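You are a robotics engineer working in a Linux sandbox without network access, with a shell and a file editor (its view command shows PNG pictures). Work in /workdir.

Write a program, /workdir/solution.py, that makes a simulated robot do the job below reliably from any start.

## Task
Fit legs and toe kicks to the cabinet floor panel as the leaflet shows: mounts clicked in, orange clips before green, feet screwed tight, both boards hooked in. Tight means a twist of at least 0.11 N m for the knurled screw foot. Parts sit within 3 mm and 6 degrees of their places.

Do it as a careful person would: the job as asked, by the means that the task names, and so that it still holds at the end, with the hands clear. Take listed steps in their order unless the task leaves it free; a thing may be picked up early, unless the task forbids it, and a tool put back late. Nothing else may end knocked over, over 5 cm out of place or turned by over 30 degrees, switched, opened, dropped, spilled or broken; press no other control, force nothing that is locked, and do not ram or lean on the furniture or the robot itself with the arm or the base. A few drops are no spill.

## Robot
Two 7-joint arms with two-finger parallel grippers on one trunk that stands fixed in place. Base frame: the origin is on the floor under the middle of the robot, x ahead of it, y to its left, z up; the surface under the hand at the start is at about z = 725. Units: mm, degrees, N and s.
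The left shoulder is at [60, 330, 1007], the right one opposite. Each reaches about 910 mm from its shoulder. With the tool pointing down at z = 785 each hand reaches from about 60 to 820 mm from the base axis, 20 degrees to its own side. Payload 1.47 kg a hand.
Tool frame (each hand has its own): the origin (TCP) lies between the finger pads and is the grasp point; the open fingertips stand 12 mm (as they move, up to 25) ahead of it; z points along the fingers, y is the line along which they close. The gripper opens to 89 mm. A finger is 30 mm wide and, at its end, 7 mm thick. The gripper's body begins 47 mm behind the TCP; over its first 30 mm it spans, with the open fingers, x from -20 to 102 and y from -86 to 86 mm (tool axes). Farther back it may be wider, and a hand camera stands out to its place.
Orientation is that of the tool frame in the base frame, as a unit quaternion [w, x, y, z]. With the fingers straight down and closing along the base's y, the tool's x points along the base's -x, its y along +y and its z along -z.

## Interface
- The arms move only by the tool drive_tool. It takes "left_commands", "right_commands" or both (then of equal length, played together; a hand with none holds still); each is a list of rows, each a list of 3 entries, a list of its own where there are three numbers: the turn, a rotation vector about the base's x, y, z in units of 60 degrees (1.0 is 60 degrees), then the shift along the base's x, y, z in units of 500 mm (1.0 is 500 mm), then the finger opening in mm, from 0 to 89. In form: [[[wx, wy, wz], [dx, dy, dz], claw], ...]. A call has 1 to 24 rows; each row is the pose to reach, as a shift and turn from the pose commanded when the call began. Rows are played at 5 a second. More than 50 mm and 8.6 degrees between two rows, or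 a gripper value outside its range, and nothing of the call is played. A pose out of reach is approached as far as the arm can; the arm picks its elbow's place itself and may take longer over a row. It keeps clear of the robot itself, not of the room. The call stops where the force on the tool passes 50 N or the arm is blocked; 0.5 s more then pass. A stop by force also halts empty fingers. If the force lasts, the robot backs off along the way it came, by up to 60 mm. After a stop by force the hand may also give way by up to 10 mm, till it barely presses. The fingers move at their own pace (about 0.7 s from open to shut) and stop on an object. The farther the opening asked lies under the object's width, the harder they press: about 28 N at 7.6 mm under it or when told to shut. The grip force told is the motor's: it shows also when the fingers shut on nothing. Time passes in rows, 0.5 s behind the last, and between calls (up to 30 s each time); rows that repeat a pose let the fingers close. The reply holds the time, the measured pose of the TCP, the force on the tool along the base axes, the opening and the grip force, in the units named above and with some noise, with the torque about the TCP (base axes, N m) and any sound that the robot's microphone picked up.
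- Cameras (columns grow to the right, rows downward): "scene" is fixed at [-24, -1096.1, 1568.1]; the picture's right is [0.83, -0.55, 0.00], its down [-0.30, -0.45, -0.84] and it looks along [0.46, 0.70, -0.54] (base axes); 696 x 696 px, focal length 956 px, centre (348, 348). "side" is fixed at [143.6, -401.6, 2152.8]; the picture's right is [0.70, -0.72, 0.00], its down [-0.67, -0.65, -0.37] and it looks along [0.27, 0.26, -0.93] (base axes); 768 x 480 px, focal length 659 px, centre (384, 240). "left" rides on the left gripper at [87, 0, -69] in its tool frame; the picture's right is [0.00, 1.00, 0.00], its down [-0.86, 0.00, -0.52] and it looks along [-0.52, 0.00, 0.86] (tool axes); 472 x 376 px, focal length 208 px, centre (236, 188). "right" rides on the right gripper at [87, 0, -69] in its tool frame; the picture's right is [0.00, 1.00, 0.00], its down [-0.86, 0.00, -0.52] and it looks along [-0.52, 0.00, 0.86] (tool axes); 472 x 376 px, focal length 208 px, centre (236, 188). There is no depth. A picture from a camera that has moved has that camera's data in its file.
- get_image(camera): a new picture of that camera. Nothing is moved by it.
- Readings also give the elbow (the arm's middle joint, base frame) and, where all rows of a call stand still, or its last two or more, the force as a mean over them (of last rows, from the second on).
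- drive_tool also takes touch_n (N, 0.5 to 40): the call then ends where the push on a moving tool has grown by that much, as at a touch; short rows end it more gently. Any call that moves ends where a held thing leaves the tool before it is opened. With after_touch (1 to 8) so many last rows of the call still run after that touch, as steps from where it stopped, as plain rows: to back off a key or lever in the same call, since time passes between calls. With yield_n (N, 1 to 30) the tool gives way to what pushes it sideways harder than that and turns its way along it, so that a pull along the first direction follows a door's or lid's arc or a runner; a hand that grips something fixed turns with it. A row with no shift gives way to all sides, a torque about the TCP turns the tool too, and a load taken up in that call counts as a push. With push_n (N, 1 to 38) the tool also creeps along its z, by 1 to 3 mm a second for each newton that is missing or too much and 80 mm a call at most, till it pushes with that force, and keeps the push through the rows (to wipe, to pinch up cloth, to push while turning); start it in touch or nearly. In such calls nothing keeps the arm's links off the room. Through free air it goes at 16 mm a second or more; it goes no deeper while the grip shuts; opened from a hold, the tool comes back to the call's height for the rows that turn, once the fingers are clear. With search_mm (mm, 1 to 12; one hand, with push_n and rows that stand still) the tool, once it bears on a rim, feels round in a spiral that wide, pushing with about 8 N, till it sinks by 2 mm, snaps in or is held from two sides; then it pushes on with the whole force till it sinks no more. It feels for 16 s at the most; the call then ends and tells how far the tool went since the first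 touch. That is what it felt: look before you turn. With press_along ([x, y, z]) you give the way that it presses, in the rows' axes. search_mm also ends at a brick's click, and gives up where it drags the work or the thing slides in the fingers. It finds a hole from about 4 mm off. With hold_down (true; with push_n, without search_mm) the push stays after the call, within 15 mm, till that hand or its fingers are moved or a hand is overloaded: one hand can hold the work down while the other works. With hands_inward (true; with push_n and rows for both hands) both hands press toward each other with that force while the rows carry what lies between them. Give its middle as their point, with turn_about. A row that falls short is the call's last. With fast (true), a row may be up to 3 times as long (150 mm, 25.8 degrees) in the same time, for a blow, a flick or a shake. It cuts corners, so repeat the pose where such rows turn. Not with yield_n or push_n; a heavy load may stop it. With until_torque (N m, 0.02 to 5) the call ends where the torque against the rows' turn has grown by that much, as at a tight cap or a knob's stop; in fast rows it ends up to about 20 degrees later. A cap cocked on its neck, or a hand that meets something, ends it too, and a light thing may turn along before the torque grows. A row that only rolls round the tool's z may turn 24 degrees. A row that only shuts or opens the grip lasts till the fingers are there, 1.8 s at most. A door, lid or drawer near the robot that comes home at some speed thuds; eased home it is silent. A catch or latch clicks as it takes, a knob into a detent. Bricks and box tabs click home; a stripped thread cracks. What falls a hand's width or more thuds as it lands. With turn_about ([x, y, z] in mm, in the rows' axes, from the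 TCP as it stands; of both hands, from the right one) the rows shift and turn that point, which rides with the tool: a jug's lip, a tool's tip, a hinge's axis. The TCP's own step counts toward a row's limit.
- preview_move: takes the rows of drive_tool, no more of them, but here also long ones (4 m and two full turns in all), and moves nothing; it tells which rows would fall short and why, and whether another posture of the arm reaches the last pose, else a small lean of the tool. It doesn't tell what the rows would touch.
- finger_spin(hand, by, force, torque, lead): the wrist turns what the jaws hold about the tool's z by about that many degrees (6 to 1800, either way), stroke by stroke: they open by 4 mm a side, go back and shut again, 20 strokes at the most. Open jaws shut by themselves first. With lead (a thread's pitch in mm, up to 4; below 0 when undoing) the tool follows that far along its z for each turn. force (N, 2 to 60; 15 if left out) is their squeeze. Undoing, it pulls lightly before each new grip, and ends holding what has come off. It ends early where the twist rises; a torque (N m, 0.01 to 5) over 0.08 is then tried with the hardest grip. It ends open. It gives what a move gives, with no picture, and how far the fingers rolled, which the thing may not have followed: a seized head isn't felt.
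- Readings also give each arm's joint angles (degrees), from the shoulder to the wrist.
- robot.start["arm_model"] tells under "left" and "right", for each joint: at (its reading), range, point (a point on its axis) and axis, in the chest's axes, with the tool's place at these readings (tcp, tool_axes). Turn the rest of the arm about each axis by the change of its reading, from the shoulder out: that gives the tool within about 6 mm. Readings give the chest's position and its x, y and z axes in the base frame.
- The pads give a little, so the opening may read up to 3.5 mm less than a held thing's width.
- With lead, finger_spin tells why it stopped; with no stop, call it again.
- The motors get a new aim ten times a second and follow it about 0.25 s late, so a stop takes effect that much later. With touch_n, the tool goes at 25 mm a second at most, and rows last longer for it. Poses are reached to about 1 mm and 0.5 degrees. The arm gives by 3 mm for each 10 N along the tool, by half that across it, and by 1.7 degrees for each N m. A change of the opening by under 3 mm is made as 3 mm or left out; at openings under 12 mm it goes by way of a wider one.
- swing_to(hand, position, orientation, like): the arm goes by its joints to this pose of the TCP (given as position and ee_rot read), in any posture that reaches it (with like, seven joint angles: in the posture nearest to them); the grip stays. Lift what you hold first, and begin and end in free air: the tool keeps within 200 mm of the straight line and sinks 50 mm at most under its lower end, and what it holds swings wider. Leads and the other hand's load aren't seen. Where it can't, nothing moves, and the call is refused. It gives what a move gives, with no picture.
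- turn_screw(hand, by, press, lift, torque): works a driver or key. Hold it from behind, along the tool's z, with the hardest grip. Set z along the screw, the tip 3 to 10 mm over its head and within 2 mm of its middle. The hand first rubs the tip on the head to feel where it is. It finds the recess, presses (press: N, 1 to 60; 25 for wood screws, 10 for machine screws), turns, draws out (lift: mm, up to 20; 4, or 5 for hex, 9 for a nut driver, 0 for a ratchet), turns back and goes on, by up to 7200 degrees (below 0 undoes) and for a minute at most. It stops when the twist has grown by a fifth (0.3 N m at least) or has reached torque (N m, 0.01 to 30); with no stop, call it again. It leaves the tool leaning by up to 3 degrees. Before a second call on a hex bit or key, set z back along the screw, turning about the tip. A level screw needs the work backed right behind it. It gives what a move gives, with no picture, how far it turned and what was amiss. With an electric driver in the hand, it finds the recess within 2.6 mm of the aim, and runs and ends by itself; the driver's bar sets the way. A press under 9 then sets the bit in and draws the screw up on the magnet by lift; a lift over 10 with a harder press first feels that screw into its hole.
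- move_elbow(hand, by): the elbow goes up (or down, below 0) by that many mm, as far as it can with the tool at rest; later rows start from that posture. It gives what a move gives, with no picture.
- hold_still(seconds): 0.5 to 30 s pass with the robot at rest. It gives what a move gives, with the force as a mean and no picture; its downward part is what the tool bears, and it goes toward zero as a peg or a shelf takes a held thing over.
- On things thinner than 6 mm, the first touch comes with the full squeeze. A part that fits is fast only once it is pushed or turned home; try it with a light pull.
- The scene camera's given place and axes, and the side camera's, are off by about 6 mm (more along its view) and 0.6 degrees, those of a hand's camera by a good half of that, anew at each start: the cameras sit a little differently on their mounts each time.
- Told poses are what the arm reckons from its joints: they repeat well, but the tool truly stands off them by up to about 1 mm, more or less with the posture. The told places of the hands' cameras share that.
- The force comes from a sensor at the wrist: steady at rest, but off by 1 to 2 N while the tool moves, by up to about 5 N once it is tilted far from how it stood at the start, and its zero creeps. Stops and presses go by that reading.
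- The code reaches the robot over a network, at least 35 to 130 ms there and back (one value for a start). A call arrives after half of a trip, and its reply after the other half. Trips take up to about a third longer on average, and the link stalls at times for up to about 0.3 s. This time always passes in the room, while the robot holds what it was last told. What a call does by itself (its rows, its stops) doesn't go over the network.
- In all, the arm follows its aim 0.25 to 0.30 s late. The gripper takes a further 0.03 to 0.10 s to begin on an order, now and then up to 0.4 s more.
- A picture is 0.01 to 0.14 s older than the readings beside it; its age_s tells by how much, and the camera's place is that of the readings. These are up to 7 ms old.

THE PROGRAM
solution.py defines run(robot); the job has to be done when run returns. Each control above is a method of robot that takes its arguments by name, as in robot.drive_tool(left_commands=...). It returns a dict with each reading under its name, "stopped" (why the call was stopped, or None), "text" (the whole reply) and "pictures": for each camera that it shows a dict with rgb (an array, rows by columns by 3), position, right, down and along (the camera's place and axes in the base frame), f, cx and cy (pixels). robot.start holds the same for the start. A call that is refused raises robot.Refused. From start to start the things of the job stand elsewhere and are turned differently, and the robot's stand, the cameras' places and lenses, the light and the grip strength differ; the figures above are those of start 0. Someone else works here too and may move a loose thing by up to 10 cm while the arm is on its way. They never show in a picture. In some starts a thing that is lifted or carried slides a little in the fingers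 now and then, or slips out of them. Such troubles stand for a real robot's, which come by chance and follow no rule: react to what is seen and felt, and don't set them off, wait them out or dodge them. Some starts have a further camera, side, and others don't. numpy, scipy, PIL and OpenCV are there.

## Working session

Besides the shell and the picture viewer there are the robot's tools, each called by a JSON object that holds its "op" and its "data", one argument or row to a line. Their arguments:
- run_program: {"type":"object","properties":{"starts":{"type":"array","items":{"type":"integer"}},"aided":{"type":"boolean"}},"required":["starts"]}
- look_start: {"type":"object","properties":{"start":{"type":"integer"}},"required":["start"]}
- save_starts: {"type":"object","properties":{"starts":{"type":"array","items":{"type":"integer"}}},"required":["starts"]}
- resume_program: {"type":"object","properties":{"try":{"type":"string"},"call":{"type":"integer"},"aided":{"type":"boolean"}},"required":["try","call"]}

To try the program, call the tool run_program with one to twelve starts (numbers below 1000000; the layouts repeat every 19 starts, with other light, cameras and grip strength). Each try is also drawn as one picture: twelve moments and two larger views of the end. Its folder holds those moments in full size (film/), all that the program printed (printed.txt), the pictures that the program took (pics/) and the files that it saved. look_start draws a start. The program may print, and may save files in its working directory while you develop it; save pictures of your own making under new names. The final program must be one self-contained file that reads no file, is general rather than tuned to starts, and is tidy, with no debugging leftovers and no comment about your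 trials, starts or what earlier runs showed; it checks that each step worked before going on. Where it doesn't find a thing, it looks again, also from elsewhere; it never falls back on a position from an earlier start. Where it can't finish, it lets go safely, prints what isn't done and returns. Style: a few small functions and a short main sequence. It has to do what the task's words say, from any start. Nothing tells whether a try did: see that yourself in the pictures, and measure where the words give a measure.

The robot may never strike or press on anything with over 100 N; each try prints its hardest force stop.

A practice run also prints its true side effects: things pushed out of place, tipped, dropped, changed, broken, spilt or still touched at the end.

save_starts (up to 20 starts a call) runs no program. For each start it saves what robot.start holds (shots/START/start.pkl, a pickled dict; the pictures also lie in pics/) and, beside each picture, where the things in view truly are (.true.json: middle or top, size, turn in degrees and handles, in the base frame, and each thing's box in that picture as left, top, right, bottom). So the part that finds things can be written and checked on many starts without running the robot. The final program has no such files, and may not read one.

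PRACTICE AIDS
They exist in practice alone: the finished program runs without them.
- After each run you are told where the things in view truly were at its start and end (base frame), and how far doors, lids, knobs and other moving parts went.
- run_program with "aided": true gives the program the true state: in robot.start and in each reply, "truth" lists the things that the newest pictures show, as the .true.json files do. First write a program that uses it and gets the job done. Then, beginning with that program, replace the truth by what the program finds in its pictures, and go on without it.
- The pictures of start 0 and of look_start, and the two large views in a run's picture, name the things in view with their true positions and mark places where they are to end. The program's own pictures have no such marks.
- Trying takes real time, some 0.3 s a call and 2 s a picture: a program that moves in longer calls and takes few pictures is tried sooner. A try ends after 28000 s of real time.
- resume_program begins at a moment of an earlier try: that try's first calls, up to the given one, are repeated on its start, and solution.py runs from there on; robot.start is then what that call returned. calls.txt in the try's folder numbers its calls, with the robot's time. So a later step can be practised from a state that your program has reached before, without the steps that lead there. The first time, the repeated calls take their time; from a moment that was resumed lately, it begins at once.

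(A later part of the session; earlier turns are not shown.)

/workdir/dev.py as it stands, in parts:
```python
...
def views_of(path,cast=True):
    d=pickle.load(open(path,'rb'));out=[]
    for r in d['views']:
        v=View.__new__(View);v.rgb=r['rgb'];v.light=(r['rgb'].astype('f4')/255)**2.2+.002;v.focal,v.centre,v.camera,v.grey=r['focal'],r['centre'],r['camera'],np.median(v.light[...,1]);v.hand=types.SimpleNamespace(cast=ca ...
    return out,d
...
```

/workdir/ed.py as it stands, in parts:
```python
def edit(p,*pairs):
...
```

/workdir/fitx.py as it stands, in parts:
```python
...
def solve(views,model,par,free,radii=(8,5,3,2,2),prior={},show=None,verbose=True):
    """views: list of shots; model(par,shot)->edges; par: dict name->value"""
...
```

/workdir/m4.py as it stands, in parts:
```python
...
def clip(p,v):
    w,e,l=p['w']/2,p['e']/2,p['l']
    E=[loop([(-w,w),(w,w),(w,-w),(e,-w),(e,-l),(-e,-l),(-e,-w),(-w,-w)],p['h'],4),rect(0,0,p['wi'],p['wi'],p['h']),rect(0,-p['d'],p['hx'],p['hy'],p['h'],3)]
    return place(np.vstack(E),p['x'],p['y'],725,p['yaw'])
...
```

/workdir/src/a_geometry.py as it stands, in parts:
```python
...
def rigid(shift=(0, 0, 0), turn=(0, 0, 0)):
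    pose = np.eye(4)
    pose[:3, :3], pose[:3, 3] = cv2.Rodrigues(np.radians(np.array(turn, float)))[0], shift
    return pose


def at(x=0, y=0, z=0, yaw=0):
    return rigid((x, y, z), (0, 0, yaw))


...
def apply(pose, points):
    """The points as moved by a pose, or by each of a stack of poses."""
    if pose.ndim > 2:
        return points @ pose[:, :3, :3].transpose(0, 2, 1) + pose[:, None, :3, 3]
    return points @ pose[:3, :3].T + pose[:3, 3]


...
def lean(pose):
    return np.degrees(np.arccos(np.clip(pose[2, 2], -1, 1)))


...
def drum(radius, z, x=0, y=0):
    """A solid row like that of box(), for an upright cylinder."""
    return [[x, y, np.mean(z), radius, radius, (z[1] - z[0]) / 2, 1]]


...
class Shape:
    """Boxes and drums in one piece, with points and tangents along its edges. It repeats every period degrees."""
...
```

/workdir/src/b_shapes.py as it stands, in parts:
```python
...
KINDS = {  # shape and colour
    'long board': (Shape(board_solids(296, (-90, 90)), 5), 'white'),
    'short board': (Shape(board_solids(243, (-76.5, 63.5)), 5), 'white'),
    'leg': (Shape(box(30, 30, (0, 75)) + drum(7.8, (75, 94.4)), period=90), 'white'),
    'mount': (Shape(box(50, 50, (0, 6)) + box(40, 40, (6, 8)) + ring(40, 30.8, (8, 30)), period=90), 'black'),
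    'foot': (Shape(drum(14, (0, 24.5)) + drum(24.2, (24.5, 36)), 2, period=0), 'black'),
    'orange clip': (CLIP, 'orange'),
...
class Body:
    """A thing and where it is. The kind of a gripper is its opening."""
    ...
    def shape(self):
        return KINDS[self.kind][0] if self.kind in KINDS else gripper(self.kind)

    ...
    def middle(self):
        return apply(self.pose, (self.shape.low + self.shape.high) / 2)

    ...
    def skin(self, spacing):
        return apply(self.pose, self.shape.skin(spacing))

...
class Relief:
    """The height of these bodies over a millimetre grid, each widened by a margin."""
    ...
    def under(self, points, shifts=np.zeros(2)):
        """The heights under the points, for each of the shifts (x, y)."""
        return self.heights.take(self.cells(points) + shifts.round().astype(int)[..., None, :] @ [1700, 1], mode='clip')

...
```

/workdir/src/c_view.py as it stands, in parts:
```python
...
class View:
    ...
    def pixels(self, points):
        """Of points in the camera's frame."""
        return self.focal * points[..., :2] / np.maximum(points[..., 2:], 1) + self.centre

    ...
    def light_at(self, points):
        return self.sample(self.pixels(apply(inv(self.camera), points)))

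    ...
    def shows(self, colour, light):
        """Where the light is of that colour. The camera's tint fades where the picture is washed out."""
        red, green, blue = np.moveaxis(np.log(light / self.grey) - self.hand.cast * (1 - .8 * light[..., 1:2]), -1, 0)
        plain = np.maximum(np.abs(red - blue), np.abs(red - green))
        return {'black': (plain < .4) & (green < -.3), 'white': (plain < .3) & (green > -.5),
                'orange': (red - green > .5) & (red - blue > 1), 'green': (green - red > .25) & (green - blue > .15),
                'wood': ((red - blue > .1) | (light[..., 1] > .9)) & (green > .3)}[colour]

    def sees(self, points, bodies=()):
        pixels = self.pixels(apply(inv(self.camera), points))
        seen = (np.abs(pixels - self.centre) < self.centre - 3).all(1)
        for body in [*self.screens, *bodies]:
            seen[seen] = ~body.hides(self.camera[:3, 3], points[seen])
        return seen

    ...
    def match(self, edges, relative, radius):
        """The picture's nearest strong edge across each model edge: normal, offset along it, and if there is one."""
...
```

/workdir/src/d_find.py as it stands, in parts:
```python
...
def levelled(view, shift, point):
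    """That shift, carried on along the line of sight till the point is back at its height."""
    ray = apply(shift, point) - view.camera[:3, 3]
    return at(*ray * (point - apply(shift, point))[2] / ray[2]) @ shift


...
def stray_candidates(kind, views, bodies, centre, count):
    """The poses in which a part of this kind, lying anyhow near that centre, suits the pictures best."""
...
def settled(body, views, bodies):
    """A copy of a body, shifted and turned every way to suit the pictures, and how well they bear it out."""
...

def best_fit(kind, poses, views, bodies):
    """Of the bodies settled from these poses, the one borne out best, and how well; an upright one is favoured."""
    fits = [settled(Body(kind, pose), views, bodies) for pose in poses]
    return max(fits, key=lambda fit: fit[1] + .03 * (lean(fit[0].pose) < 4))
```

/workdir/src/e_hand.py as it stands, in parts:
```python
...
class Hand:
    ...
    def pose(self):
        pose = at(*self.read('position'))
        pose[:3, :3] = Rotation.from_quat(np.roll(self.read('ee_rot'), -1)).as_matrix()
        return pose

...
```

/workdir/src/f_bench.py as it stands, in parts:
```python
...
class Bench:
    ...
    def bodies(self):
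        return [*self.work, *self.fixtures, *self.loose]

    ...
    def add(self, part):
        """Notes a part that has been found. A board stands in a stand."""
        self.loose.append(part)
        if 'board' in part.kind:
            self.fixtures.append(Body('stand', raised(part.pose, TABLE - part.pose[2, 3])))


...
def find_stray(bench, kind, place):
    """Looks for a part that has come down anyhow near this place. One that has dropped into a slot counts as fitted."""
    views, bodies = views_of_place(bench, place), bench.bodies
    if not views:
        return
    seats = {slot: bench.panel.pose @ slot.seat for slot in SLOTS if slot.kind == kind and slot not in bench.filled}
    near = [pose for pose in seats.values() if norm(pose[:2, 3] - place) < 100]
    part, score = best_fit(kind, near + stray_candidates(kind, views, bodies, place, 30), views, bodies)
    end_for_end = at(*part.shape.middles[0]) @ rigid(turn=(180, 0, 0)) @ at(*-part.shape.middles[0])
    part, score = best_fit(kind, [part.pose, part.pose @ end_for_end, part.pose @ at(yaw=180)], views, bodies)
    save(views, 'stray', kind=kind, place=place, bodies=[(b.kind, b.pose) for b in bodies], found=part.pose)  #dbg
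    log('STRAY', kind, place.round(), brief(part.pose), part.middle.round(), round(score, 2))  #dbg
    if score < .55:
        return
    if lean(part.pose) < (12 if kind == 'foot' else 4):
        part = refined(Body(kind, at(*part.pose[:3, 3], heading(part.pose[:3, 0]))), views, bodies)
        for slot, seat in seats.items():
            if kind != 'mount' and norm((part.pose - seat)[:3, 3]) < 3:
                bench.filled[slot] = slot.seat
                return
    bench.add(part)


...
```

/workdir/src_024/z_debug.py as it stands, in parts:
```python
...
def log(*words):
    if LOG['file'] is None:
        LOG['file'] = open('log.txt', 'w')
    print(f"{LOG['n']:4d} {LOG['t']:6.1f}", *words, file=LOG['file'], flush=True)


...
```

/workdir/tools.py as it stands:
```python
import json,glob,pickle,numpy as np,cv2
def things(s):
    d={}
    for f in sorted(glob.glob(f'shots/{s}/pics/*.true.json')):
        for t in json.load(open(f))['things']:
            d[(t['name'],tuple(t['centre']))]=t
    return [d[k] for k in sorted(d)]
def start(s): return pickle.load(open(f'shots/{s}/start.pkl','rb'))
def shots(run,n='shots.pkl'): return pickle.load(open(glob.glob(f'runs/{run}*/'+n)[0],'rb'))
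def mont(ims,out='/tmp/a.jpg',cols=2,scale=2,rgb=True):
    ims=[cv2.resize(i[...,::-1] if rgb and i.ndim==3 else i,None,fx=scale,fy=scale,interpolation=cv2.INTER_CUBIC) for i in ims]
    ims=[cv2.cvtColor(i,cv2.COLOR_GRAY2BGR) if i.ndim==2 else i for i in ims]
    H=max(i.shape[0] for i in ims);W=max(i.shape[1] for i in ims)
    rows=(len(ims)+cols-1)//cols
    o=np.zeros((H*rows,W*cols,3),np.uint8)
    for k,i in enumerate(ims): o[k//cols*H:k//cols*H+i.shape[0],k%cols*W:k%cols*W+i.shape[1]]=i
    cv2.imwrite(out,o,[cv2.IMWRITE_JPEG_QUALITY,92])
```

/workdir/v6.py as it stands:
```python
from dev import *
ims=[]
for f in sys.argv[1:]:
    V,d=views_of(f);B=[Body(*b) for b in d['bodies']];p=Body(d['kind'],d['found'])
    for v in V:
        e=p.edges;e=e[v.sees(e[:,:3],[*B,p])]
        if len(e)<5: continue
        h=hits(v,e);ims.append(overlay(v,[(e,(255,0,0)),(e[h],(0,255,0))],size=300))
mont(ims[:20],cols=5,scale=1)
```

View /tmp/a.jpg

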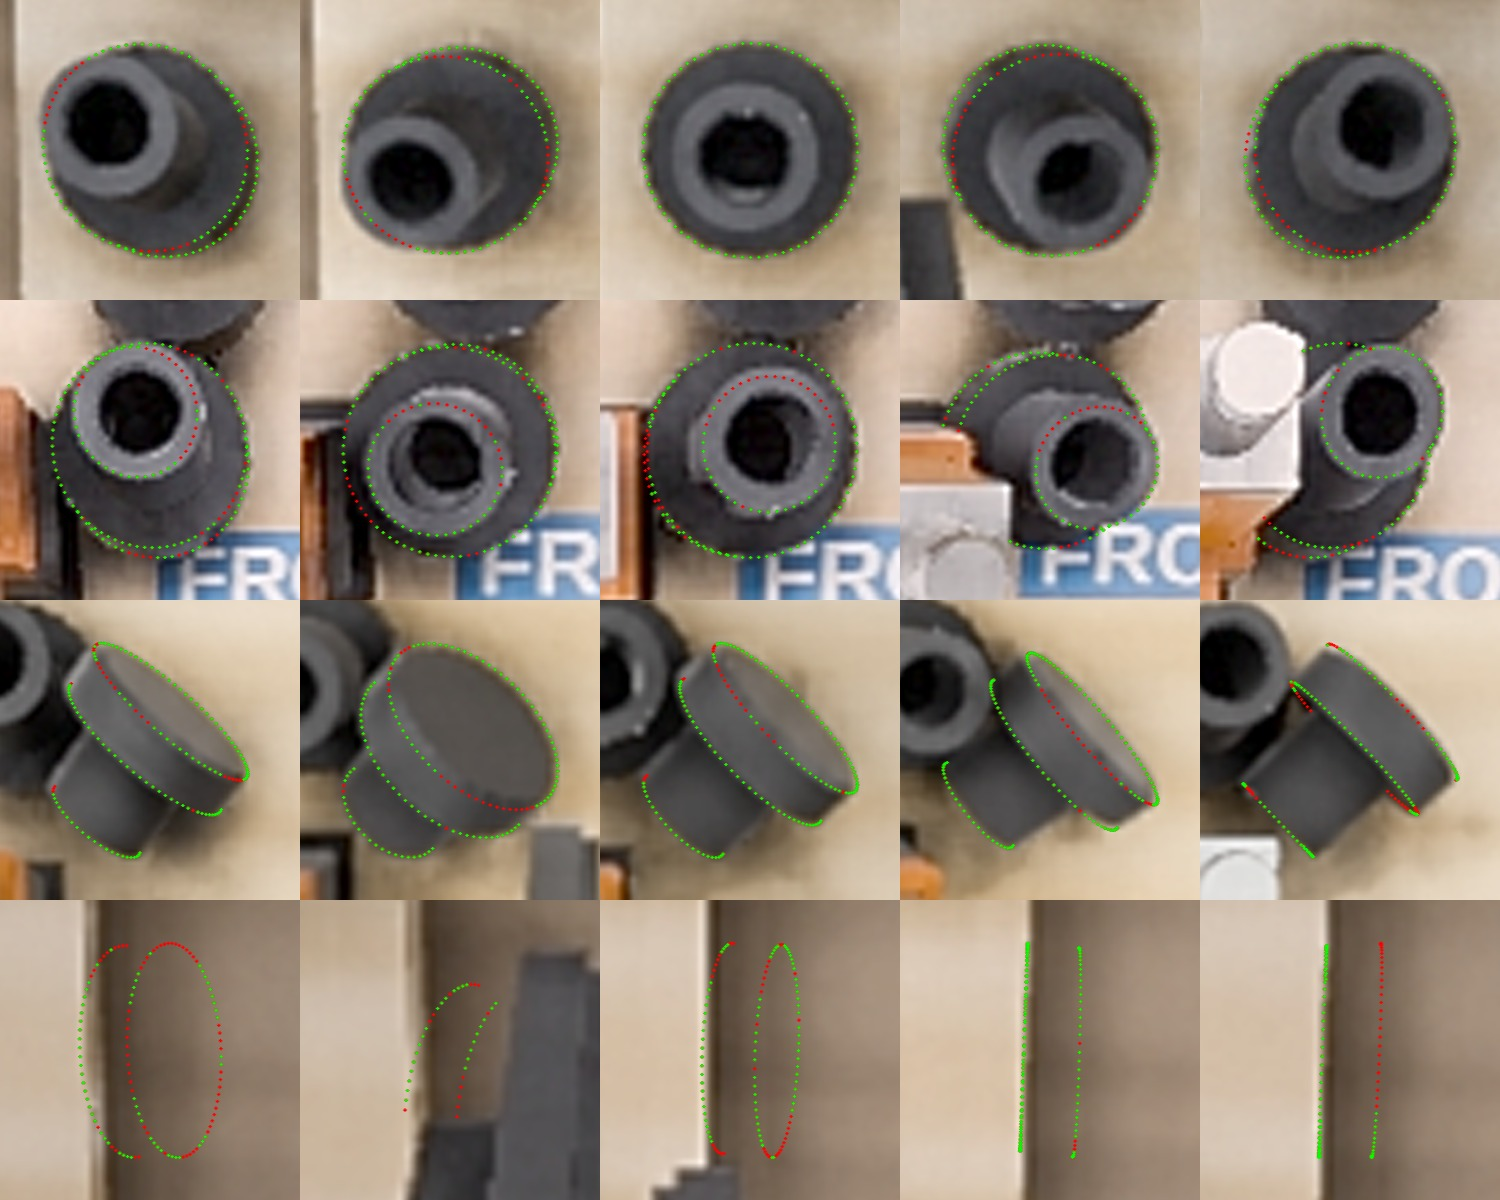

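```bash
cd /workdir && sed -n 1398,1424p runs/026_start209/log.txt | cut -c1-230; cat > s22.py <<'EOF'
from dev import *
# radii of the foot's rims from upside-down feet resting at a known height
for f,c,z in [('202/stray1110',(608,25),743),('203/stray1052',(636,37),743),('205/stray0764',(569,-75),743),('207/stray1059',(566,-36),743),('209/stray1327',(674.5,-264),725),('209/stray1494',(613,170.6),725),('207/stray1213',(662.7,-223.5),725),('200/stray0980',(624,-94.5),743)]:
    V,d=views_of('runs/026_start'+f+'.pkl');B=[Body(*b) for b in d['bodies']];c=d['found'][:2,3] if f[:3]!='202' else c
    c=Body('foot',d['found']).middle[:2]
    out=[]
    for r,h in (8,36),(14.5,36),(24.2,11.5):
        a=np.linspace(0,2*np.pi,80,endpoint=False);best=None
        for dx in -3,0,3:
          for dy in -3,0,3:
            x=np.array([c[0]+dx,c[1]+dy,z+h,r])
            for rad in 4,3,2,2,2:
                A=[];b=[];n=0
                for v in V:
                    ring=lambda x:np.c_[x[0]+x[3]*np.cos(a),x[1]+x[3]*np.sin(a),0*a+x[2],-np.sin(a),np.cos(a),0*a]
                    e=ring(x);ok=v.sees(e[:,:3],B+[Body('foot',at(*x[:2],z+36)@rigid(turn=(180,0,0)))]*(h<20))
                    nn,pl,fo=v.match(e,inv(v.camera),rad);ok&=fo
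                    m=lambda x:((v.pixels(apply(inv(v.camera),ring(x)[:,:3]))*nn).sum(1)-pl)[ok]
                    A.append(np.transpose([(m(x+1e-3*k)-m(x))/1e-3 for k in np.eye(4)]));b.append(m(x))
                A=np.vstack(A);b=np.concatenate(b);w=1/(1+(b/(rad/4))**2)
                x=x-np.linalg.solve((A.T*w)@A+np.eye(4),(A.T*w)@b)
            s=(np.abs(b)<.7).sum()
            if best is None or s>best[0]: best=s,x
        out.append((best[0],(best[1]-[0,0,z,0]).round(1)))
    print(f,*out)
EOF
python3 s22.py
```

```text
1706 2313.9 MOVE 14 foot [ 673.8 -263.7  764.2  179.9  177.9] right 150 47 None 21.7
1707 2327.8    . r 21  [ 667.  -271.1  917.2] F [-1.  -0.4  0.3] T [ 0.05 -0.1  -0.02] o 58.3 q [ 22  18 -22 112  49  37 100]  
1709 2328.9 around short board [ 638. -423.] [0. 0. 0.] [nan nan nan] 
1710 2329.8    . r 1  [ 666.9 -271.   917.4] F [-0.8 -0.1  0.3] T [ 0.03 -0.09 -0.02] o 58.3 q [ 22  18 -22 112  49  36 100]  
1711 2335.2    . r 24 {'touch_n': 5} [ 667.1 -270.8  800.1] F [-1.  -0.6  0.5] T [ 0.08 -0.1   0.  ] o 58.3 q [ 16  31 -14 111  67  28  82]  
1713 2336.2 around short board [ 638. -423.] [0. 0. 0.] [nan nan nan] 
1714 2337.1    . r 1  [ 667.1 -270.6  800.3] F [-1.  -0.5  0.4] T [ 0.08 -0.12 -0.01] o 58.3 q [ 16  31 -14 111  67  28  82]  
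1715 2339.7    . r 10 {'touch_n': 5} [ 666.9 -271.1  753. ] F [-1.  -0.2  0.5] T [ 0.02 -0.1  -0.03] o 58.3 q [ 13  37 -10 109  74  26  74]  
1716 2341.2    . r 1  [ 666.8 -271.3  753. ] F [-1.  -0.2  0.5] T [ 0.03 -0.12 -0.04] o 48.8 q [ 13  37 -10 109  74  26  74]  
1716 2341.2 picked [ 0.16 -0.22  0.03  0.09 -0.05  0.15]
1718 2342.3 hold [2108.24   63.99    0.02    0.19    0.32    0.  ] 108 0.5
1719 2348.9    . r 91  [ 666.4 -271.9 1231.6] F [-1.   0.  -0.4] T [ 0.02 -0.14 -0.05] o 48.8 q [ 17  14 -26  67  30  79 128]  
1720 2350.3    . r 91  [ 665.2 -272.1 1304.4] F [-1.3 -0.2  0.1] T [ 0.04 -0.15 -0.03] o 48.8 q [  1  35 -21  20  40 104 138]   right hand out of reach, approached as far as the arm can
1721 2351.1    . r 91  [ 666.  -271.9 1304.3] F [-1.  -0.1 -0.3] T [ 0.03 -0.12 -0.04] o 48.8 q [  1  35 -21  20  39 103 138]   right hand out of reach, approached as far as the arm can
1722 2351.9    . r 91  [ 665.  -272.  1305.1] F [-1.3  0.   0.4] T [-0.01 -0.13 -0.06] o 48.8 q [  2  32 -20  24  37 102 137]   right hand out of reach, approached as far as the arm can
1722 2351.9 MISHAP the right hand was held up
1724 2354.9    . r 0 swing [ 664.4 -273.1 1308. ] F [-1.  -0.3 -0.4] T [ 0.05 -0.13 -0.04] o 48.8 q [ -2  32  -8  24  29 100 139]  
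1726 2356.0 slide [0. 0. 0.] 0.62 0.62 
1727 2357.7    . r 1  [ 664.5 -272.8 1307.9] F [-1.1 -0.6  0.8] T [ 0.06 -0.1  -0.01] o 58.3 q [ -2  33  -8  22  29 101 139]  thud
1728 2361.9    . r 0 swing [ 663.8 -272.7 1310.9] F [-1.2  0.   0.2] T [ 0.01 -0.16 -0.06] o 58.3 q [ 165  -35 -137   22  -10  100  147]  thud
1729 2362.7    . r 4  [ 663.7 -272.9 1310.8] F [-1.2  0.   0.3] T [ 0.02 -0.14 -0.05] o 58.3 q [ 165  -35 -137   22  -10  100  147]   right hand out of reach, approached as far as the arm can
1729 2362.7 MISHAP the right hand was held up
1731 2364.7    . r 1  [ 663.7 -272.9 1310.8] F [-1.   0.   0.2] T [ 0.01 -0.12 -0.04] o 68.4 q [ 165  -35 -137   22  -10  100  147]  
1731 2364.7 MISHAP it found no way there; nothing moved
1733 2366.9    . r 1  [ 663.7 -272.9 1310.8] F [-1.1 -0.1  0.3] T [ 0.03 -0.13 -0.04] o 77.2 q [ 165  -35 -137   22  -10  100  147]  
1733 2366.9 MISHAP it found no way there; nothing moved
1735 2369.0    . r 1  [ 663.7 -272.9 1310.8] F [-1.1  0.1  0.2] T [ 0.01 -0.14 -0.06] o 87.1 q [ 165  -35 -137   22  -10  100  147]  
202/stray1110 (370, array([588.5,  63.6,  36. ,  10. ])) (358, array([588. ,  63.4,  36.6,  15. ])) (268, array([587.7,  63.3,   9.5,  25.3]))
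203/stray1052 (295, array([635.4,  36. ,  35.5,   9.9])) (312, array([635. ,  36. ,  36.4,  15.1])) (275, array([634.7,  35.9,  11.5,  24.8]))
205/stray0764 (282, array([568.3, -75.1,  36.1,   9.8])) (291, array([568. , -75.1,  36.5,  15. ])) (264, array([567.9, -75.1,  11.2,  24.9]))
207/stray1059 (369, array([565. , -35.8,  36.5,  10.1])) (337, array([564.9, -35.8,  36.2,  15. ])) (301, array([564.8, -35.9,  10.9,  25. ]))
209/stray1327 (389, array([ 675.4, -263.3,   37. ,   10.1])) (345, array([ 675.1, -263.4,   37.7,   15. ])) (313, array([ 675.2, -263.5,   13.5,   24.7]))
209/stray1494 (373, array([614. , 171.4,  36.4,  10.1])) (378, array([613.8, 171.4,  36.7,  15. ])) (337, array([613.6, 171.2,  13.1,  24.6]))
207/stray1213 (379, array([ 663.8, -224. ,   36. ,   10. ])) (354, array([ 663.8, -224.2,   36.1,   15. ])) (245, array([ 663. , -224. ,   13. ,   24.9]))
200/stray0980 (287, array([623.8, -94.3,  37. ,   9.7])) (320, array([623.5, -94.9,  37.5,  15. ])) (284, array([623.5, -94.9,  12.2,  24.9]))
```

```bash
cd /workdir && python3 - <<'EOF'
import glob,re,numpy as np,collections
R=collections.defaultdict(list)
for f in glob.glob('runs/02[0146]_*/log.txt'):
    for l in open(f):
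        if ' MOVE ' in l:
            m=re.search(r'MOVE \d+ (.*?) \[(.*?)\] (\w+) (\S+) (\S+)',l);key=(m[1].split()[-1],int(m[4]),float(m[2].split()[-1])>1)
        if ' hold [' in l:
            v=np.array(re.search(r'\[(.*?)\]',l)[1].split(),float);R[key].append(v[:3])
for k in sorted(R):
    a=np.array(R[k]);print(k,len(a),'max',np.abs(a).max(0).round(1),'sd',a.std(0).round(1))
EOF
```

```text
('board', -10, False) 10 max [2.3 1.1 0.7] sd [0.9 0.6 0.3]
('board', 0, False) 42 max [2.2 1.8 0.6] sd [0.8 0.6 0.2]
('board', 10, False) 9 max [0.8 0.9 0.7] sd [0.4 0.4 0.3]
('clip', -30, True) 1 max [0.8 0.3 0. ] sd [0. 0. 0.]
('clip', -20, True) 1 max [0.2 0.5 0.1] sd [0. 0. 0.]
('clip', -10, False) 18 max [1.8 0.9 0. ] sd [0.5 0.3 0. ]
('clip', -10, True) 1 max [0.4 0.6 0. ] sd [0. 0. 0.]
('clip', 0, False) 87 max [1.2 1.2 0. ] sd [0.4 0.4 0. ]
('clip', 10, False) 19 max [1.  2.8 0. ] sd [0.5 0.7 0. ]
('clip', 10, True) 1 max [1.2 0.4 0. ] sd [0. 0. 0.]
('clip', 20, False) 55 max [0.7 0.8 0. ] sd [0.3 0.4 0. ]
('clip', 30, False) 3 max [0.3 0.7 0. ] sd [0.2 0.2 0. ]
('clip', 40, False) 6 max [0.8 0.8 0. ] sd [0.4 0.4 0. ]
('clip', 50, False) 2 max [0.5 0.5 0. ] sd [0.2 0.2 0. ]
('clip', 60, False) 2 max [0.4 0.5 0. ] sd [0.3 0.4 0. ]
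('foot', 0, False) 136 max [2.4 0.9 0. ] sd [0.6 0.3 0. ]
('foot', 10, False) 21 max [1.8 0.7 0. ] sd [0.5 0.3 0. ]
('foot', 20, False) 3 max [1.1 1.2 0. ] sd [0.3 0.6 0. ]
('foot', 40, False) 1 max [0.2 0.1 0. ] sd [0. 0. 0.]
('foot', 50, True) 3 max [2.2 0.3 0. ] sd [1.6 0.2 0. ]
('foot', 60, False) 2 max [0.7 0.6 0. ] sd [0.  0.1 0. ]
('foot', 60, True) 3 max [1.3 0.4 0. ] sd [0.7 0.2 0. ]
('foot', 70, True) 1 max [1.  0.2 0. ] sd [0. 0. 0.]
('foot', 120, True) 1 max [0.5 1.8 0. ] sd [0. 0. 0.]
('foot', 150, True) 4 max [2108.2   64.     0. ] sd [920.2  27.6   0. ]
('leg', -10, False) 2 max [1.  0.6 0. ] sd [0.7 0.6 0. ]
('leg', 0, False) 63 max [2.2 1.7 0. ] sd [0.8 0.4 0. ]
('leg', 10, False) 52 max [1.2 2.6 0. ] sd [0.5 0.5 0. ]
('leg', 20, False) 48 max [1.7 2.8 0. ] sd [0.5 0.6 0. ]
('leg', 30, False) 12 max [0.7 1.6 0. ] sd [0.4 0.5 0. ]
('leg', 40, False) 4 max [1.1 1.6 0. ] sd [0.4 0.7 0. ]
('leg', 50, False) 2 max [0.6 1.4 0. ] sd [0.4 0.7 0. ]
('leg', 60, False) 3 max [0.6 0.2 0. ] sd [0.4 0.1 0. ]
('leg', 60, True) 1 max [0.4 0.  0.1] sd [0. 0. 0.]
('leg', 80, True) 1 max [1.7 0.5 0.1] sd [0. 0. 0.]
('mount', -10, False) 4 max [0.6 1.1 0. ] sd [0.3 0.6 0. ]
('mount', 0, False) 123 max [1.1 1.4 0. ] sd [0.4 0.4 0. ]
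('mount', 10, False) 30 max [1.2 1.5 0. ] sd [0.4 0.5 0. ]
('mount', 20, False) 12 max [0.8 1.4 0. ] sd [0.3 0.5 0. ]
('mount', 30, False) 5 max [0.6 0.6 0. ] sd [0.4 0.3 0. ]
('mount', 40, False) 2 max [0.5 0.3 0. ] sd [0.2 0.1 0. ]
```

```bash
cd /workdir && awk '$1>=983 && $1<=1008' runs/026_start200/log.txt | cut -c1-200 | grep -v around; echo; awk '$1>=1495 && $1<=1514' runs/026_start209/log.txt | cut -c1-200 | grep -v around | tail -10; grep -h SETDOWN runs/02[0146]_*/log.txt | awk '{print $4,$5}' | sort -n | tr '\n' ';'
```

```text
 983 1473.2 MOVE 12 foot [ 623.9  -94.1  781.5 -178.7  178.4] left 150 47 None 23.9
 984 1480.3    . l 26  [585.  -18.6 888.2] F [ 0.8 -1.3  0.5] T [0.14 0.12 0.11] o 56.8 q [ 27  29  16  97 -42  50 -89]  
 985 1482.1    . l 26  [613.4 -97.5 888.5] F [ 0.6 -1.4  0.1] T [0.18 0.07 0.1 ] o 56.8 q [ 32  41  17  80 -45  54 -95]  
 988 1484.0    . l 1  [613.4 -97.3 888.4] F [ 0.7 -1.1  0.3] T [0.13 0.09 0.09] o 56.8 q [ 32  41  17  80 -45  54 -95]  
 989 1487.7    . l 15 {'touch_n': 5} [613.6 -97.2 818.4] F [ 0.7 -1.4  0.2] T [0.16 0.08 0.11] o 56.8 q [ 33  46  14  81 -49  47 -90]  
 992 1489.7    . l 1  [613.6 -97.2 818.5] F [ 0.6 -1.2  0.2] T [0.14 0.08 0.1 ] o 56.8 q [ 33  46  14  81 -49  47 -90]  
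 993 1492.3    . l 10 {'touch_n': 5} [613.6 -97.1 770.7] F [ 0.6 -1.9  0.4] T [0.22 0.09 0.14] o 56.8 q [ 34  51  12  80 -52  43 -86]  
 994 1493.8    . l 1  [613.4 -97.2 771. ] F [ 0.8 -1.7  0.5] T [0.2  0.11 0.13] o 49.2 q [ 34  51  12  80 -52  43 -86]  
 994 1493.8 picked [ 0.15  0.19 -0.14  0.05 -0.01 -0.01]
 996 1494.9 hold [-30.6    0.89  -0.01   0.01  -0.08   0.  ] 130 0.62
 997 1497.2    . l 2  [613.  -97.1 804.4] F [ 0.9 -1.4 -0.1] T [0.17 0.13 0.11] o 49.2 q [ 34  48  13  81 -50  46 -88]  
 997 1497.2 route 502.0 [49] [[614, -97, 79], [594, -131, 103], [537, -107, 71], [518, -97, 57], [531, -93, 64], [557, -83, 74], [579, -59, 90], [596, -17, 120], [612, 45, 92], [632, 126, 39], [618, 1
 998 1502.2    . l 20  [593.2 -23.6 840.9] F [ 0.6 -1.4 -0.4] T [0.16 0.05 0.02] o 49.2 q [  0  33  34 116  13   4 -47]  
1000 1503.2 slide [ 0. -0.  0.] 0.69 0.69 
1001 1506.5    . l 10  [618.9 118.1 761.5] F [ 1.  -1.4 -0.3] T [0.1  0.07 0.1 ] o 49.2 q [-14  60  41 128  10 -60 -40]  
1003 1507.6 slide [0. 0. 0.] 0.58 0.58 
1004 1509.2    . l 9 {'touch_n': 4} [619.4 117.9 761.1] F [ 1.1 -1.1  0.7] T [0.09 0.03 0.11] o 49.2 q [-14  60  41 128  10 -60 -40] stopped in row 2 (left hand): the force on the tool changed  
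1004 1509.2 SETDOWN 32.1 90
1005 1510.3    . l 1  [618.8 117.9 760.9] F [ 1.  -1.5  0.1] T [0.12 0.06 0.13] o 56.8 q [-14  60  41 128  10 -60 -40]  
1006 1511.1    . l 0 swing [618.8 118.3 765.3] F [ 1.  -1.1  0.2] T [0.09 0.07 0.07] o 57.1 q [-12  58  39 128  10 -60 -38]  
1007 1512.9    . l 6  [618.8 118.5 884.6] F [ 1.  -1.1 -0.1] T [0.08 0.03 0.09] o 56.8 q [-18  35  48 136  21 -47 -35]  

1505 2063.9 picked [-0.41  0.34 -0.3   0.09  0.03 -0.04]
1507 2065.0 hold [-11.84  -0.36  -0.01   0.05  -0.14  -0.01] 132 0.59
1508 2067.1    . l 1  [622.2 175.8 764.4] F [ 0.4 -0.5 -1.4] T [-0.01  0.11 -0.03] o 48.8 q [-10  60  31  67  -8  80  45]  
1508 2067.1 route 102.0 [] [[622, 176, 39], [623, 174, 39], [610, 191, 42], [599, 193, 45], [592, 185, 46], [588, 179, 46], [588, 179, 45], [587, 183, 43], [579, 180, 39], [559, 164, 36], [562, 167, 3
1509 2070.8    . l 14  [562.7 167.  761.1] F [-0.1 -0.7 -0.2] T [0.07 0.1  0.12] o 48.8 q [ -33   37   46  137 -175   43  149]  
1511 2071.9 slide [-0.  0.  0.] 0.48 0.48 
1512 2073.3    . l 6 {'touch_n': 4} [562.5 166.6 760.1] F [ 0.  -0.9  1.5] T [0.08 0.08 0.15] o 48.8 q [ -34   38   47  137 -175   44  148] stopped in row 2 (left hand): the force on the tool changed 
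1512 2073.3 SETDOWN 12.2 90
1513 2074.3    . l 1  [562.5 166.5 760. ] F [-0.2 -1.   0.2] T [0.09 0.09 0.15] o 57.6 q [ -34   38   47  137 -175   44  148]  
1514 2075.3    . l 0 swing [562.1 165.6 763.9] F [ 0.2 -1.   0.4] T [0.09 0.16 0.13] o 57.6 q [ -36   38   49  137 -174   43  146]  
-12.3 0;-11.2 0;-8.7 0;-2.4 0;-1.7 0;-1.5 0;-1.1 0;-1.1 0;-1.0 10;-0.9 0;-0.8 0;-0.6 0;-0.6 0;-0.6 0;-0.5 0;-0.4 0;-0.4 0;-0.3 0;-0.3 0;-0.2 0;-0.2 0;-0.2 0;-0.2 0;-0.2 0;-0.2 0;-0.1 0;-0.1 0;-0.1 0;-0.0 0;-0.0 0;-0.0 0;-0.0 0;0.0 0;0.0 0;0.0 0;0.0 0;0.0 0;0.0 0;0.1 0;0.1 0;0.1 0;0.1 0;0.1 0;0.1 0;0.1 0;0.1 0;0.2 0;0.2 0;0.3 0;0.3 0;0.3 0;0.3 0;0.3 0;0.3 0;0.4 0;0.6 0;0.6 0;0.7 0;0.8 0;0.8 0;1.0 0;1.2 70;1.5 0;1.8 0;2.1 0;3.0 0;3.1 0;5.6 0;8.0 90;12.2 90;18.8 0;18.8 0;19.2 0;19.2 0;19.5 0;19.5 0;19.9 0;32.1 90;
```

```bash
cd /workdir && cat > /tmp/e.py <<'EOF'
from ed import edit
edit('src/b_shapes.py',("Shape(drum(14, (0, 24.5)) + drum(24.2, (24.5, 36)), 2, period=0)","Shape(drum(15, (0, 24)) + drum(24.4, (24, 36)) + drum(10, (-.2, 0)), 2, period=0)"))
edit('src/d_find.py',
('''    """That shift, carried on along the line of sight till the point is back at its height."""
    ray = apply(shift, point) - view.camera[:3, 3]
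    return at(*ray * (point - apply(shift, point))[2] / ray[2]) @ shift
''','''    """That shift, carried on along the line of sight till the point is back at its height, if that line is steep."""
    ray = apply(shift, point) - view.camera[:3, 3]
    return at(*ray * (point - apply(shift, point))[2] / ray[2]) @ shift if ray[2] < -.25 * norm(ray) else shift
'''),
('''def best_fit(kind, poses, views, bodies):
    """Of the bodies settled from these poses, the one borne out best, and how well; an upright one is favoured."""
    fits = [settled(Body(kind, pose), views, bodies) for pose in poses]
    return max(fits, key=lambda fit: fit[1] + .03 * (lean(fit[0].pose) < 4))
''','''def plausible(body, views, bodies):
    """Whether a body shows its colour, has not sunk into the table or the panel, and is not one already known."""
    points, colour = body.skin(6), KINDS[body.kind][1]
    tints = np.concatenate([view.shows(colour, view.light_at(points[None]))[0, view.sees(points, bodies)]
                            for view in views])
    core = body.middle + (points - body.middle) * [.8, .8, 1]
    depth = (Relief(bodies[:1], 1).under(core) - core[:, 2]).max()
    twin = any(other.kind == body.kind and norm(other.middle - body.middle) < 20 for other in bodies)
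    body.why = round(tints.sum() / (1 + len(tints)), 2), round(depth, 1), twin  #dbg
    return tints.sum() > .4 * len(tints) and depth < 4 and not twin


def best_fit(kind, poses, views, bodies):
    """Of the bodies settled from these poses, the one borne out best, and how well; an upright one is favoured."""
    fits = [settled(Body(kind, pose), views, bodies) for pose in poses]
    fits = [(body, score * plausible(body, views, bodies)) for body, score in fits]
    return max(fits, key=lambda fit: fit[1] + .03 * (lean(fit[0].pose) < 4))
'''))
edit('src/f_bench.py',("part.middle.round(), round(score, 2))  #dbg","part.middle.round(), round(score, 2), part.why)  #dbg"))
EOF
PYTHONPATH=. python3 /tmp/e.py && cat > s23.py <<'EOF'
from dev import *
files=[]
for run in sorted(glob.glob('runs/026_*'))+['runs/020_start86','runs/020_start89','runs/021_start94','runs/023_start94','runs/025_start105','runs/025_start106']:
    seen=set()
    for f in sorted(glob.glob(run+'/stray*')):
        d=pickle.load(open(f,'rb'));key=(d['kind'],*(d['place']//25))
        if key not in seen and len(seen)<9: seen.add(key);files.append(f)
for f in files[int(sys.argv[1])::2]:
    V,d=views_of(f);kind=d['kind'];B=[Body(*b) for b in d['bodies']]
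    for b in B:
        if b.kind=='foot' and b.pose[2,3]<723 and lean(b.pose)<20: b.pose=at(*b.middle[:2],779)@rigid(turn=(180,0,0))
    part,score=best_fit(kind,stray_candidates(kind,V,B,d['place'],30),V,B)
    e=at(*part.shape.middles[0])@rigid(turn=(180,0,0))@at(*-part.shape.middles[0])
    part,score=best_fit(kind,[part.pose,part.pose@e,part.pose@at(yaw=180)],V,B)
    old=Body(kind,d['found']);plausible(old,V,B)
    print(f[5:],kind,'old',old.middle.round().astype(int),round(lean(old.pose)),old.why,'new',part.middle.round().astype(int),round(lean(part.pose)),round(score,2),part.why,flush=True)
EOF
export OMP_NUM_THREADS=1; (python3 s23.py 0 > /tmp/o1.txt 2>&1 & python3 s23.py 1 > /tmp/o2.txt 2>&1; wait; sort /tmp/o1.txt /tmp/o2.txt | sed 's/np.float64//g; s/start//; s/stray//; s/.pkl//; s/False/-/g')
```

```text
020_86/0314 leg old [464 165 738] 90 (0.76, 2.6, -) new [464 165 738] 89 0.75 (0.77, 3.1, -)
020_89/0545 leg old [488 110 751] 76 (0.49, 2.2, -) new [472 100 747] 103 0.74 (0.64, 1.2, -)
020_89/0617 leg old [507 216 791] 0 (0.47, -18.7, -) new [507 216 791] 0 0.6 (0.47, -18.6, -)
020_89/0697 leg old [567 214 791] 0 (0.51, -18.9, -) new [568 214 772] 180 0.74 (0.41, 0.4, -)
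020_89/0777 leg old [573 189 792] 0 (0.48, -19.4, -) new [573 189 792] 0 0.64 (0.48, -19.5, -)
020_89/0857 leg old [572 166 792] 0 (0.47, -19.3, -) new [572 166 792] 0 0.6 (0.47, -19.3, -)
020_89/0939 orange clip old [ 670 -262  732] 2 (0.96, 0.6, -) new [ 670 -262  732] 2 0.75 (0.96, 0.9, -)
020_89/0953 leg old [582 143 791] 0 (0.51, -19.0, -) new [582 144 772] 180 0.69 (0.41, 0.3, -)
020_89/1035 orange clip old [ 677 -285  732] 2 (0.93, 1.6, -) new [ 676 -285  732] 1 0.78 (0.92, 1.2, -)
020_89/1049 leg old [535 120 792] 1 (0.47, -19.4, -) new [535 120 792] 1 0.61 (0.47, -19.4, -)
021_94/0397 leg old [526 474 847] 4 (0.22, -73.8, -) new [555 326 810] 89 0.0 (0.38, -66.9, -)
023_94/0268 leg old [ 661 -189  793] 0 (0.36, -8.4, -) new [ 657 -186  771] 6 0.0 (0.36, 15.4, -)
025_105/0183 green clip old [ 775 -457  732] 0 (0.89, 0.5, -) new [ 775 -457  732] 0 0.84 (0.89, 0.5, -)
025_105/0203 short board old [ 577 -486  779] 0 (0.88, -3.6, -) new [ 577 -471  779] 0 0.85 (0.85, -3.7, -)
025_105/0215 foot old [ 464 -359  742] 8 (0.87, 2.9, -) new [ 464 -359  742] 9 0.65 (0.87, 3.4, -)
025_106/0183 green clip old [ 758 -350  731] 1 (0.97, 1.6, -) new [ 758 -350  731] 1 0.79 (0.97, 1.6, -)
025_106/0203 short board old [ 621 -454  778] 0 (0.87, -3.0, -) new [ 617 -439  778] 0 0.81 (0.85, -3.0, -)
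025_106/0215 foot old [ 447 -375  742] 6 (0.84, 2.8, -) new [ 447 -375  741] 3 0.65 (0.86, 2.6, -)
026_200/0425 orange clip old [ 476 -134  750] 1 (0.96, 0.5, -) new [ 476 -134  750] 1 0.79 (0.96, 0.5, -)
026_200/0558 orange clip old [ 450 -218  749] 92 (0.04, -3.7, -) new [ 448 -289  756] 71 0.0 (0.49, 4.6, -)
026_200/0679 orange clip old [ 450 -327  756] 48 (1.0, -0.9, -) new [ 450 -327  756] 48 0.82 (1.0, -0.9, -)
026_200/0980 foot old [624 -95 764] 178 (0.71, -1.9, -) new [624 -95 763] 180 0.79 (0.72, -1.5, -)
026_200/1080 foot old [614 115 745] 67 (0.87, 0.7, -) new [614 115 745] 68 0.66 (0.87, 1.0, -)
026_200/1282 foot old [568  23 763] 67 (0.74, -0.0, -) new [570  23 767] 172 0.44 (0.67, -3.2, -)
026_200/1511 foot old [ 569 -209  761] 3 (0.74, 0.9, -) new [ 569 -209  760] 2 0.66 (0.72, 1.0, -)
026_201/0412 orange clip old [557 -67 750] 0 (0.98, 0.4, -) new [557 -67 750] 0 0.86 (0.98, 0.4, -)
026_201/0767 foot old [627  -4 764] 67 (0.65, -0.4, -) new [629  -6 742] 15 0.0 (0.53, 22.2, -)
026_201/1119 foot old [ 407 -201  741] 137 (0.82, 13.6, -) new [ 417 -196  762] 33 0.36 (0.63, -14.1, -)
026_201/1210 foot old [ 441 -254  740] 52 (0.8, 7.6, -) new [ 445 -256  752] 167 0.49 (0.75, -4.2, -)
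026_202/0652 orange clip old [582  52 749] 0 (0.98, 0.9, -) new [582  52 749] 0 0.86 (0.98, 0.9, -)
026_202/0840 green clip old [ 654 -152  773] 7 (0.0, -24.6, -) new [ 602 -194  750] 99 0.0 (0.0, 18.2, -)
026_202/1110 foot old [588  64 738] 2 (0.61, 23.1, -) new [588  63 762] 179 0.81 (0.74, -0.3, -)
026_202/1241 foot old [589  62 739] 5 (0.7, 23.6, -) new [589  62 739] 8 0.0 (0.7, 23.8, -)
026_202/1261 foot old [589  61 740] 13 (0.54, 23.5, -) new [571  27 764] 68 0.69 (0.8, -1.0, -)
026_202/1512 foot old [588  61 734] 11 (0.34, 29.6, -) new [572  27 764] 67 0.69 (0.8, -0.7, -)
026_202/1534 foot old [570  29 759] 51 (0.82, 7.2, -) new [572  27 763] 67 0.77 (0.83, 0.2, -)
026_202/1556 foot old [461  10 734] 89 (0.01, 28.2, -) new [519  41 877] 29 0.28 (0.59, -117.5, -)
026_202/1576 foot old [791 107 739] 62 (0.0, 8.0, -) new [790 106 740] 62 0.0 (0.0, 7.0, -)
026_203/0499 orange clip old [500  88 737] 96 (0.2, 9.5, -) new [543  78 799] 90 0.39 (0.66, -21.1, -)
026_203/0780 orange clip old [559  89 774] 0 (0.94, -23.6, -) new [539  96 777] 90 0.43 (0.63, -0.5, -)
026_203/1052 foot old [634  35 738] 3 (0.65, 24.0, -) new [635  36 762] 179 0.79 (0.75, -0.2, -)
026_203/1192 foot old [636  35 738] 2 (0.65, 23.3, -) new [585  42 763] 178 0.75 (0.8, -0.6, -)
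026_203/1212 foot old [585  42 764] 178 (0.81, -2.0, -) new [585  42 763] 177 0.79 (0.83, -0.6, -)
026_203/1342 foot old [637  37 738] 6 (0.24, 24.4, -) new [586  41 762] 178 0.76 (0.84, -0.1, -)
026_204/0825 orange clip old [ 620 -326  739] 19 (0.94, 0.3, -) new [ 620 -326  739] 19 0.83 (0.94, 0.3, -)
026_204/1060 green clip old [ 512 -305  745] 89 (0.94, 0.5, -) new [ 512 -305  745] 89 0.82 (0.94, 0.5, -)
026_204/1298 foot old [602 -72 738] 5 (0.7, 23.9, -) new [602 -72 738] 5 0.0 (0.71, 24.2, -)
026_204/1426 foot old [603 -70 738] 3 (0.7, 23.4, -) new [602 -71 761] 179 0.81 (0.79, 0.1, -)
026_204/1446 foot old [ 510 -113  763] 179 (0.78, -0.8, -) new [ 511 -113  761] 179 0.79 (0.79, 0.2, -)
026_204/1549 foot old [ 511 -114  739] 2 (0.69, 23.0, -) new [ 510 -114  762] 179 0.79 (0.79, -0.6, -)
026_205/0444 orange clip old [532 -70 749] 0 (0.97, 1.0, -) new [532 -70 749] 0 0.85 (0.97, 1.0, -)
026_205/0606 green clip old [ 625 -153  750] 4 (0.86, 1.3, -) new [ 625 -153  750] 4 0.86 (0.86, 1.3, -)
026_205/0764 foot old [567 -76 738] 5 (0.57, 23.8, -) new [568 -75 762] 180 0.77 (0.7, -0.5, -)
026_205/0895 foot old [569 -75 739] 4 (0.52, 23.2, -) new [568 -75 762] 180 0.79 (0.67, -0.6, -)
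026_205/0915 foot old [569 -76 738] 3 (0.26, 23.9, -) new [569 -76 737] 3 0.0 (0.17, 24.4, -)
026_205/1019 foot old [569 -75 738] 4 (0.55, 23.3, -) new [568 -76 761] 180 0.79 (0.68, -0.1, -)
026_205/1916 foot old [568 -76 732] 6 (0.0, 30.3, -) new [568 -76 738] 1 0.0 (0.21, 23.7, -)
026_206/0451 long board old [565 271 779] 0 (0.91, -3.4, -) new [565 271 779] 0 0.82 (0.91, -3.4, -)
026_206/0469 orange clip old [ 508 -247  751] 3 (1.0, -0.4, -) new [ 508 -247  750] 3 0.81 (1.0, -0.4, -)
026_206/0758 foot old [587 -27 739] 5 (0.62, 23.7, -) new [588 -26 762] 180 0.8 (0.74, -0.2, -)
026_206/0886 foot old [567 -59 764] 66 (0.79, -0.4, -) new [567 -59 763] 67 0.71 (0.79, 0.0, -)
026_206/0906 foot old [589 -27 739] 9 (0.69, 23.6, -) new [588 -26 762] 180 0.79 (0.79, -0.7, -)
026_206/0991 foot old [566 -57 764] 67 (0.78, 0.0, -) new [566 -57 764] 67 0.77 (0.79, 0.1, -)
026_206/1139 foot old [566 -55 764] 66 (0.78, -0.1, -) new [566 -55 764] 67 0.72 (0.79, 0.0, -)
026_207/0544 orange clip old [564 -64 761] 95 (0.75, 3.4, -) new [564 -64 761] 95 0.42 (0.75, 3.4, -)
026_207/0735 orange clip old [568 -79 750] 0 (0.98, -0.1, -) new [568 -79 750] 0 0.81 (0.98, -0.1, -)
026_207/1059 foot old [566 -36 739] 6 (0.59, 23.8, -) new [565 -36 761] 180 0.82 (0.74, -0.2, -)
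026_207/1193 foot old [564 -28 739] 5 (0.59, 23.6, -) new [563 -28 762] 180 0.8 (0.73, -0.6, -)
026_207/1213 foot old [ 663 -224  745] 178 (0.87, -1.5, -) new [ 664 -224  743] 179 0.77 (0.87, -0.0, -)
026_207/1328 foot old [ 671 -268  746] 67 (0.89, 0.1, -) new [ 671 -268  746] 67 0.76 (0.89, -0.3, -)
026_208/0504 orange clip old [448  -8 742] 95 (0.15, 4.2, -) new [505 -11 821] 22 0.83 (0.93, -60.0, -)
026_208/0848 green clip old [ 622 -259  742] 63 (0.0, 5.3, -) new [ 690 -294  734] 4 0.0 (0.34, -0.7, -)
026_208/1110 foot old [ 550 -132  739] 19 (0.55, 25.5, -) new [ 547 -130  762] 179 0.83 (0.7, -0.9, -)
026_208/1241 foot old [ 548 -129  738] 3 (0.57, 23.3, -) new [ 547 -130  762] 180 0.81 (0.71, -0.7, -)
026_208/1261 foot old [ 582 -251  720] 70 (0.0, 42.9, -) new [ 655 -187  727] 6 0.0 (0.34, 29.2, -)
026_208/1355 foot old [ 664 -210  739] 27 (0.12, 25.7, -) new [ 644 -180  714] 37 0.0 (0.19, 46.1, -)
026_209/0427 orange clip old [504 -40 750] 0 (0.94, 0.2, -) new [504 -40 750] 0 0.85 (0.94, 0.2, -)
026_209/0555 orange clip old [ 454 -120  760] 96 (0.03, -1.4, -) new [523 -37 777] 109 0.42 (0.42, 3.3, -)
026_209/0680 orange clip old [525  -7 752] 3 (0.93, -0.6, -) new [525  -7 752] 3 0.82 (0.93, -0.6, -)
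026_209/1009 foot old [564 -28 738] 3 (0.68, 23.4, -) new [564 -27 762] 179 0.79 (0.79, -0.9, -)
026_209/1149 foot old [566 -33 739] 6 (0.58, 22.8, -) new [565 -33 763] 180 0.81 (0.73, -1.5, -)
026_209/1169 foot old [565 -33 739] 3 (0.25, 22.6, -) new [565 -34 739] 4 0.0 (0.27, 23.3, -)
026_209/1327 foot old [ 675 -264  746] 178 (0.82, -2.4, -) new [ 675 -263  745] 180 0.8 (0.83, -1.5, -)
026_209/1452 foot old [ 521 -131  739] 32 (0.49, 20.7, -) new [521  35 738] 24 0.0 (0.51, 21.8, -)
026_209/1472 foot old [ 435 -131  760] 73 (0.0, -13.5, -) new [520  39 873] 172 0.42 (0.5, -115.1, -)
```

```bash
cd /workdir && cat > s24.py <<'EOF'
from dev import *
for f in sys.argv[1:]:
    V,d=views_of('runs/026_start'+f+'.pkl');kind=d['kind'];B=[Body(*b) for b in d['bodies']];old=Body(kind,d['found'])
    for b in B:
        if b.kind=='foot' and b.pose[2,3]<723 and lean(b.pose)<20: b.pose=at(*b.middle[:2],779)@rigid(turn=(180,0,0))
    t=time.time();C=stray_candidates(kind,V,B,d['place'],300);print(f,time.time()-t,'old refit',settled(old,V,B)[1])
    for i,p in enumerate(C):
        b=Body(kind,p);ang=np.degrees(np.arccos(np.clip(p[:3,2]@old.pose[:3,2],-1,1)));dist=norm(b.middle-old.middle)
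        if i<12 or (ang<25 and dist<12):
            s,sc=settled(b,V,B);print('  ',i,b.middle.round(),round(lean(p)),'ang',round(ang),'d',round(dist),'->',round(sc,2),round(lean(s.pose)))
EOF
python3 s24.py 200/stray1282 201/stray0767; python3 v6.py runs/026_start200/stray1282.pkl runs/026_start201/stray0767.pkl runs/026_start201/stray1119.pkl runs/026_start201/stray1210.pkl
```

```text
200/stray1282 5.33472466468811 old refit 0.6793802145411204
   0 [576.  21. 745.] 10 ang 70 d 20 -> 0.44 3
   1 [576.  21. 747.] 20 ang 86 d 18 -> 0.44 5
   2 [576.  25. 745.] 10 ang 59 d 20 -> 0.46 3
   3 [572.  25. 764.] 170 ang 106 d 5 -> 0.41 171
   4 [576.  25. 745.] 10 ang 74 d 20 -> 0.42 8
   5 [572.  21. 764.] 170 ang 109 d 4 -> 0.44 168
   6 [576.  21. 747.] 20 ang 50 d 18 -> 0.41 15
   7 [576.  17. 747.] 20 ang 63 d 19 -> 0.44 5
   8 [576.  29. 747.] 20 ang 61 d 19 -> 0.34 2
   9 [572.  25. 764.] 170 ang 122 d 5 -> 0.42 169
   10 [572.  25. 766.] 160 ang 94 d 5 -> 0.44 172
   11 [572.  25. 766.] 160 ang 114 d 5 -> 0.4 156
   35 [572.  25. 764.] 60 ang 7 d 5 -> 0.68 68
   48 [572.  21. 760.] 60 ang 19 d 5 -> 0.69 68
   55 [572.  25. 764.] 60 ang 15 d 5 -> 0.68 68
   88 [568.  21. 765.] 80 ang 14 d 2 -> 0.68 68
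   102 [568.  29. 763.] 70 ang 23 d 6 -> 0.69 68
201/stray0767 5.646834135055542 old refit 0.7466504263093788
   0 [617.  -7. 745.] 10 ang 74 d 22 -> 0.41 14
   1 [621. -11. 745.] 10 ang 73 d 21 -> 0.43 11
   2 [617. -11. 745.] 10 ang 57 d 23 -> 0.45 33
   3 [625. -15. 747.] 20 ang 69 d 21 -> 0.42 13
   4 [625. -11. 747.] 20 ang 55 d 19 -> 0.44 28
   5 [625.  -7. 747.] 20 ang 47 d 18 -> 0.44 29
   6 [617. -11. 747.] 20 ang 86 d 21 -> 0.45 20
   7 [621.  -3. 747.] 20 ang 52 d 18 -> 0.44 28
   8 [617.  -3. 747.] 20 ang 67 d 20 -> 0.42 15
   9 [621. -19. 748.] 30 ang 80 d 23 -> 0.42 6
   10 [617. -15. 748.] 30 ang 92 d 22 -> 0.42 21
   11 [625.  -7. 748.] 40 ang 27 d 16 -> 0.53 50
```

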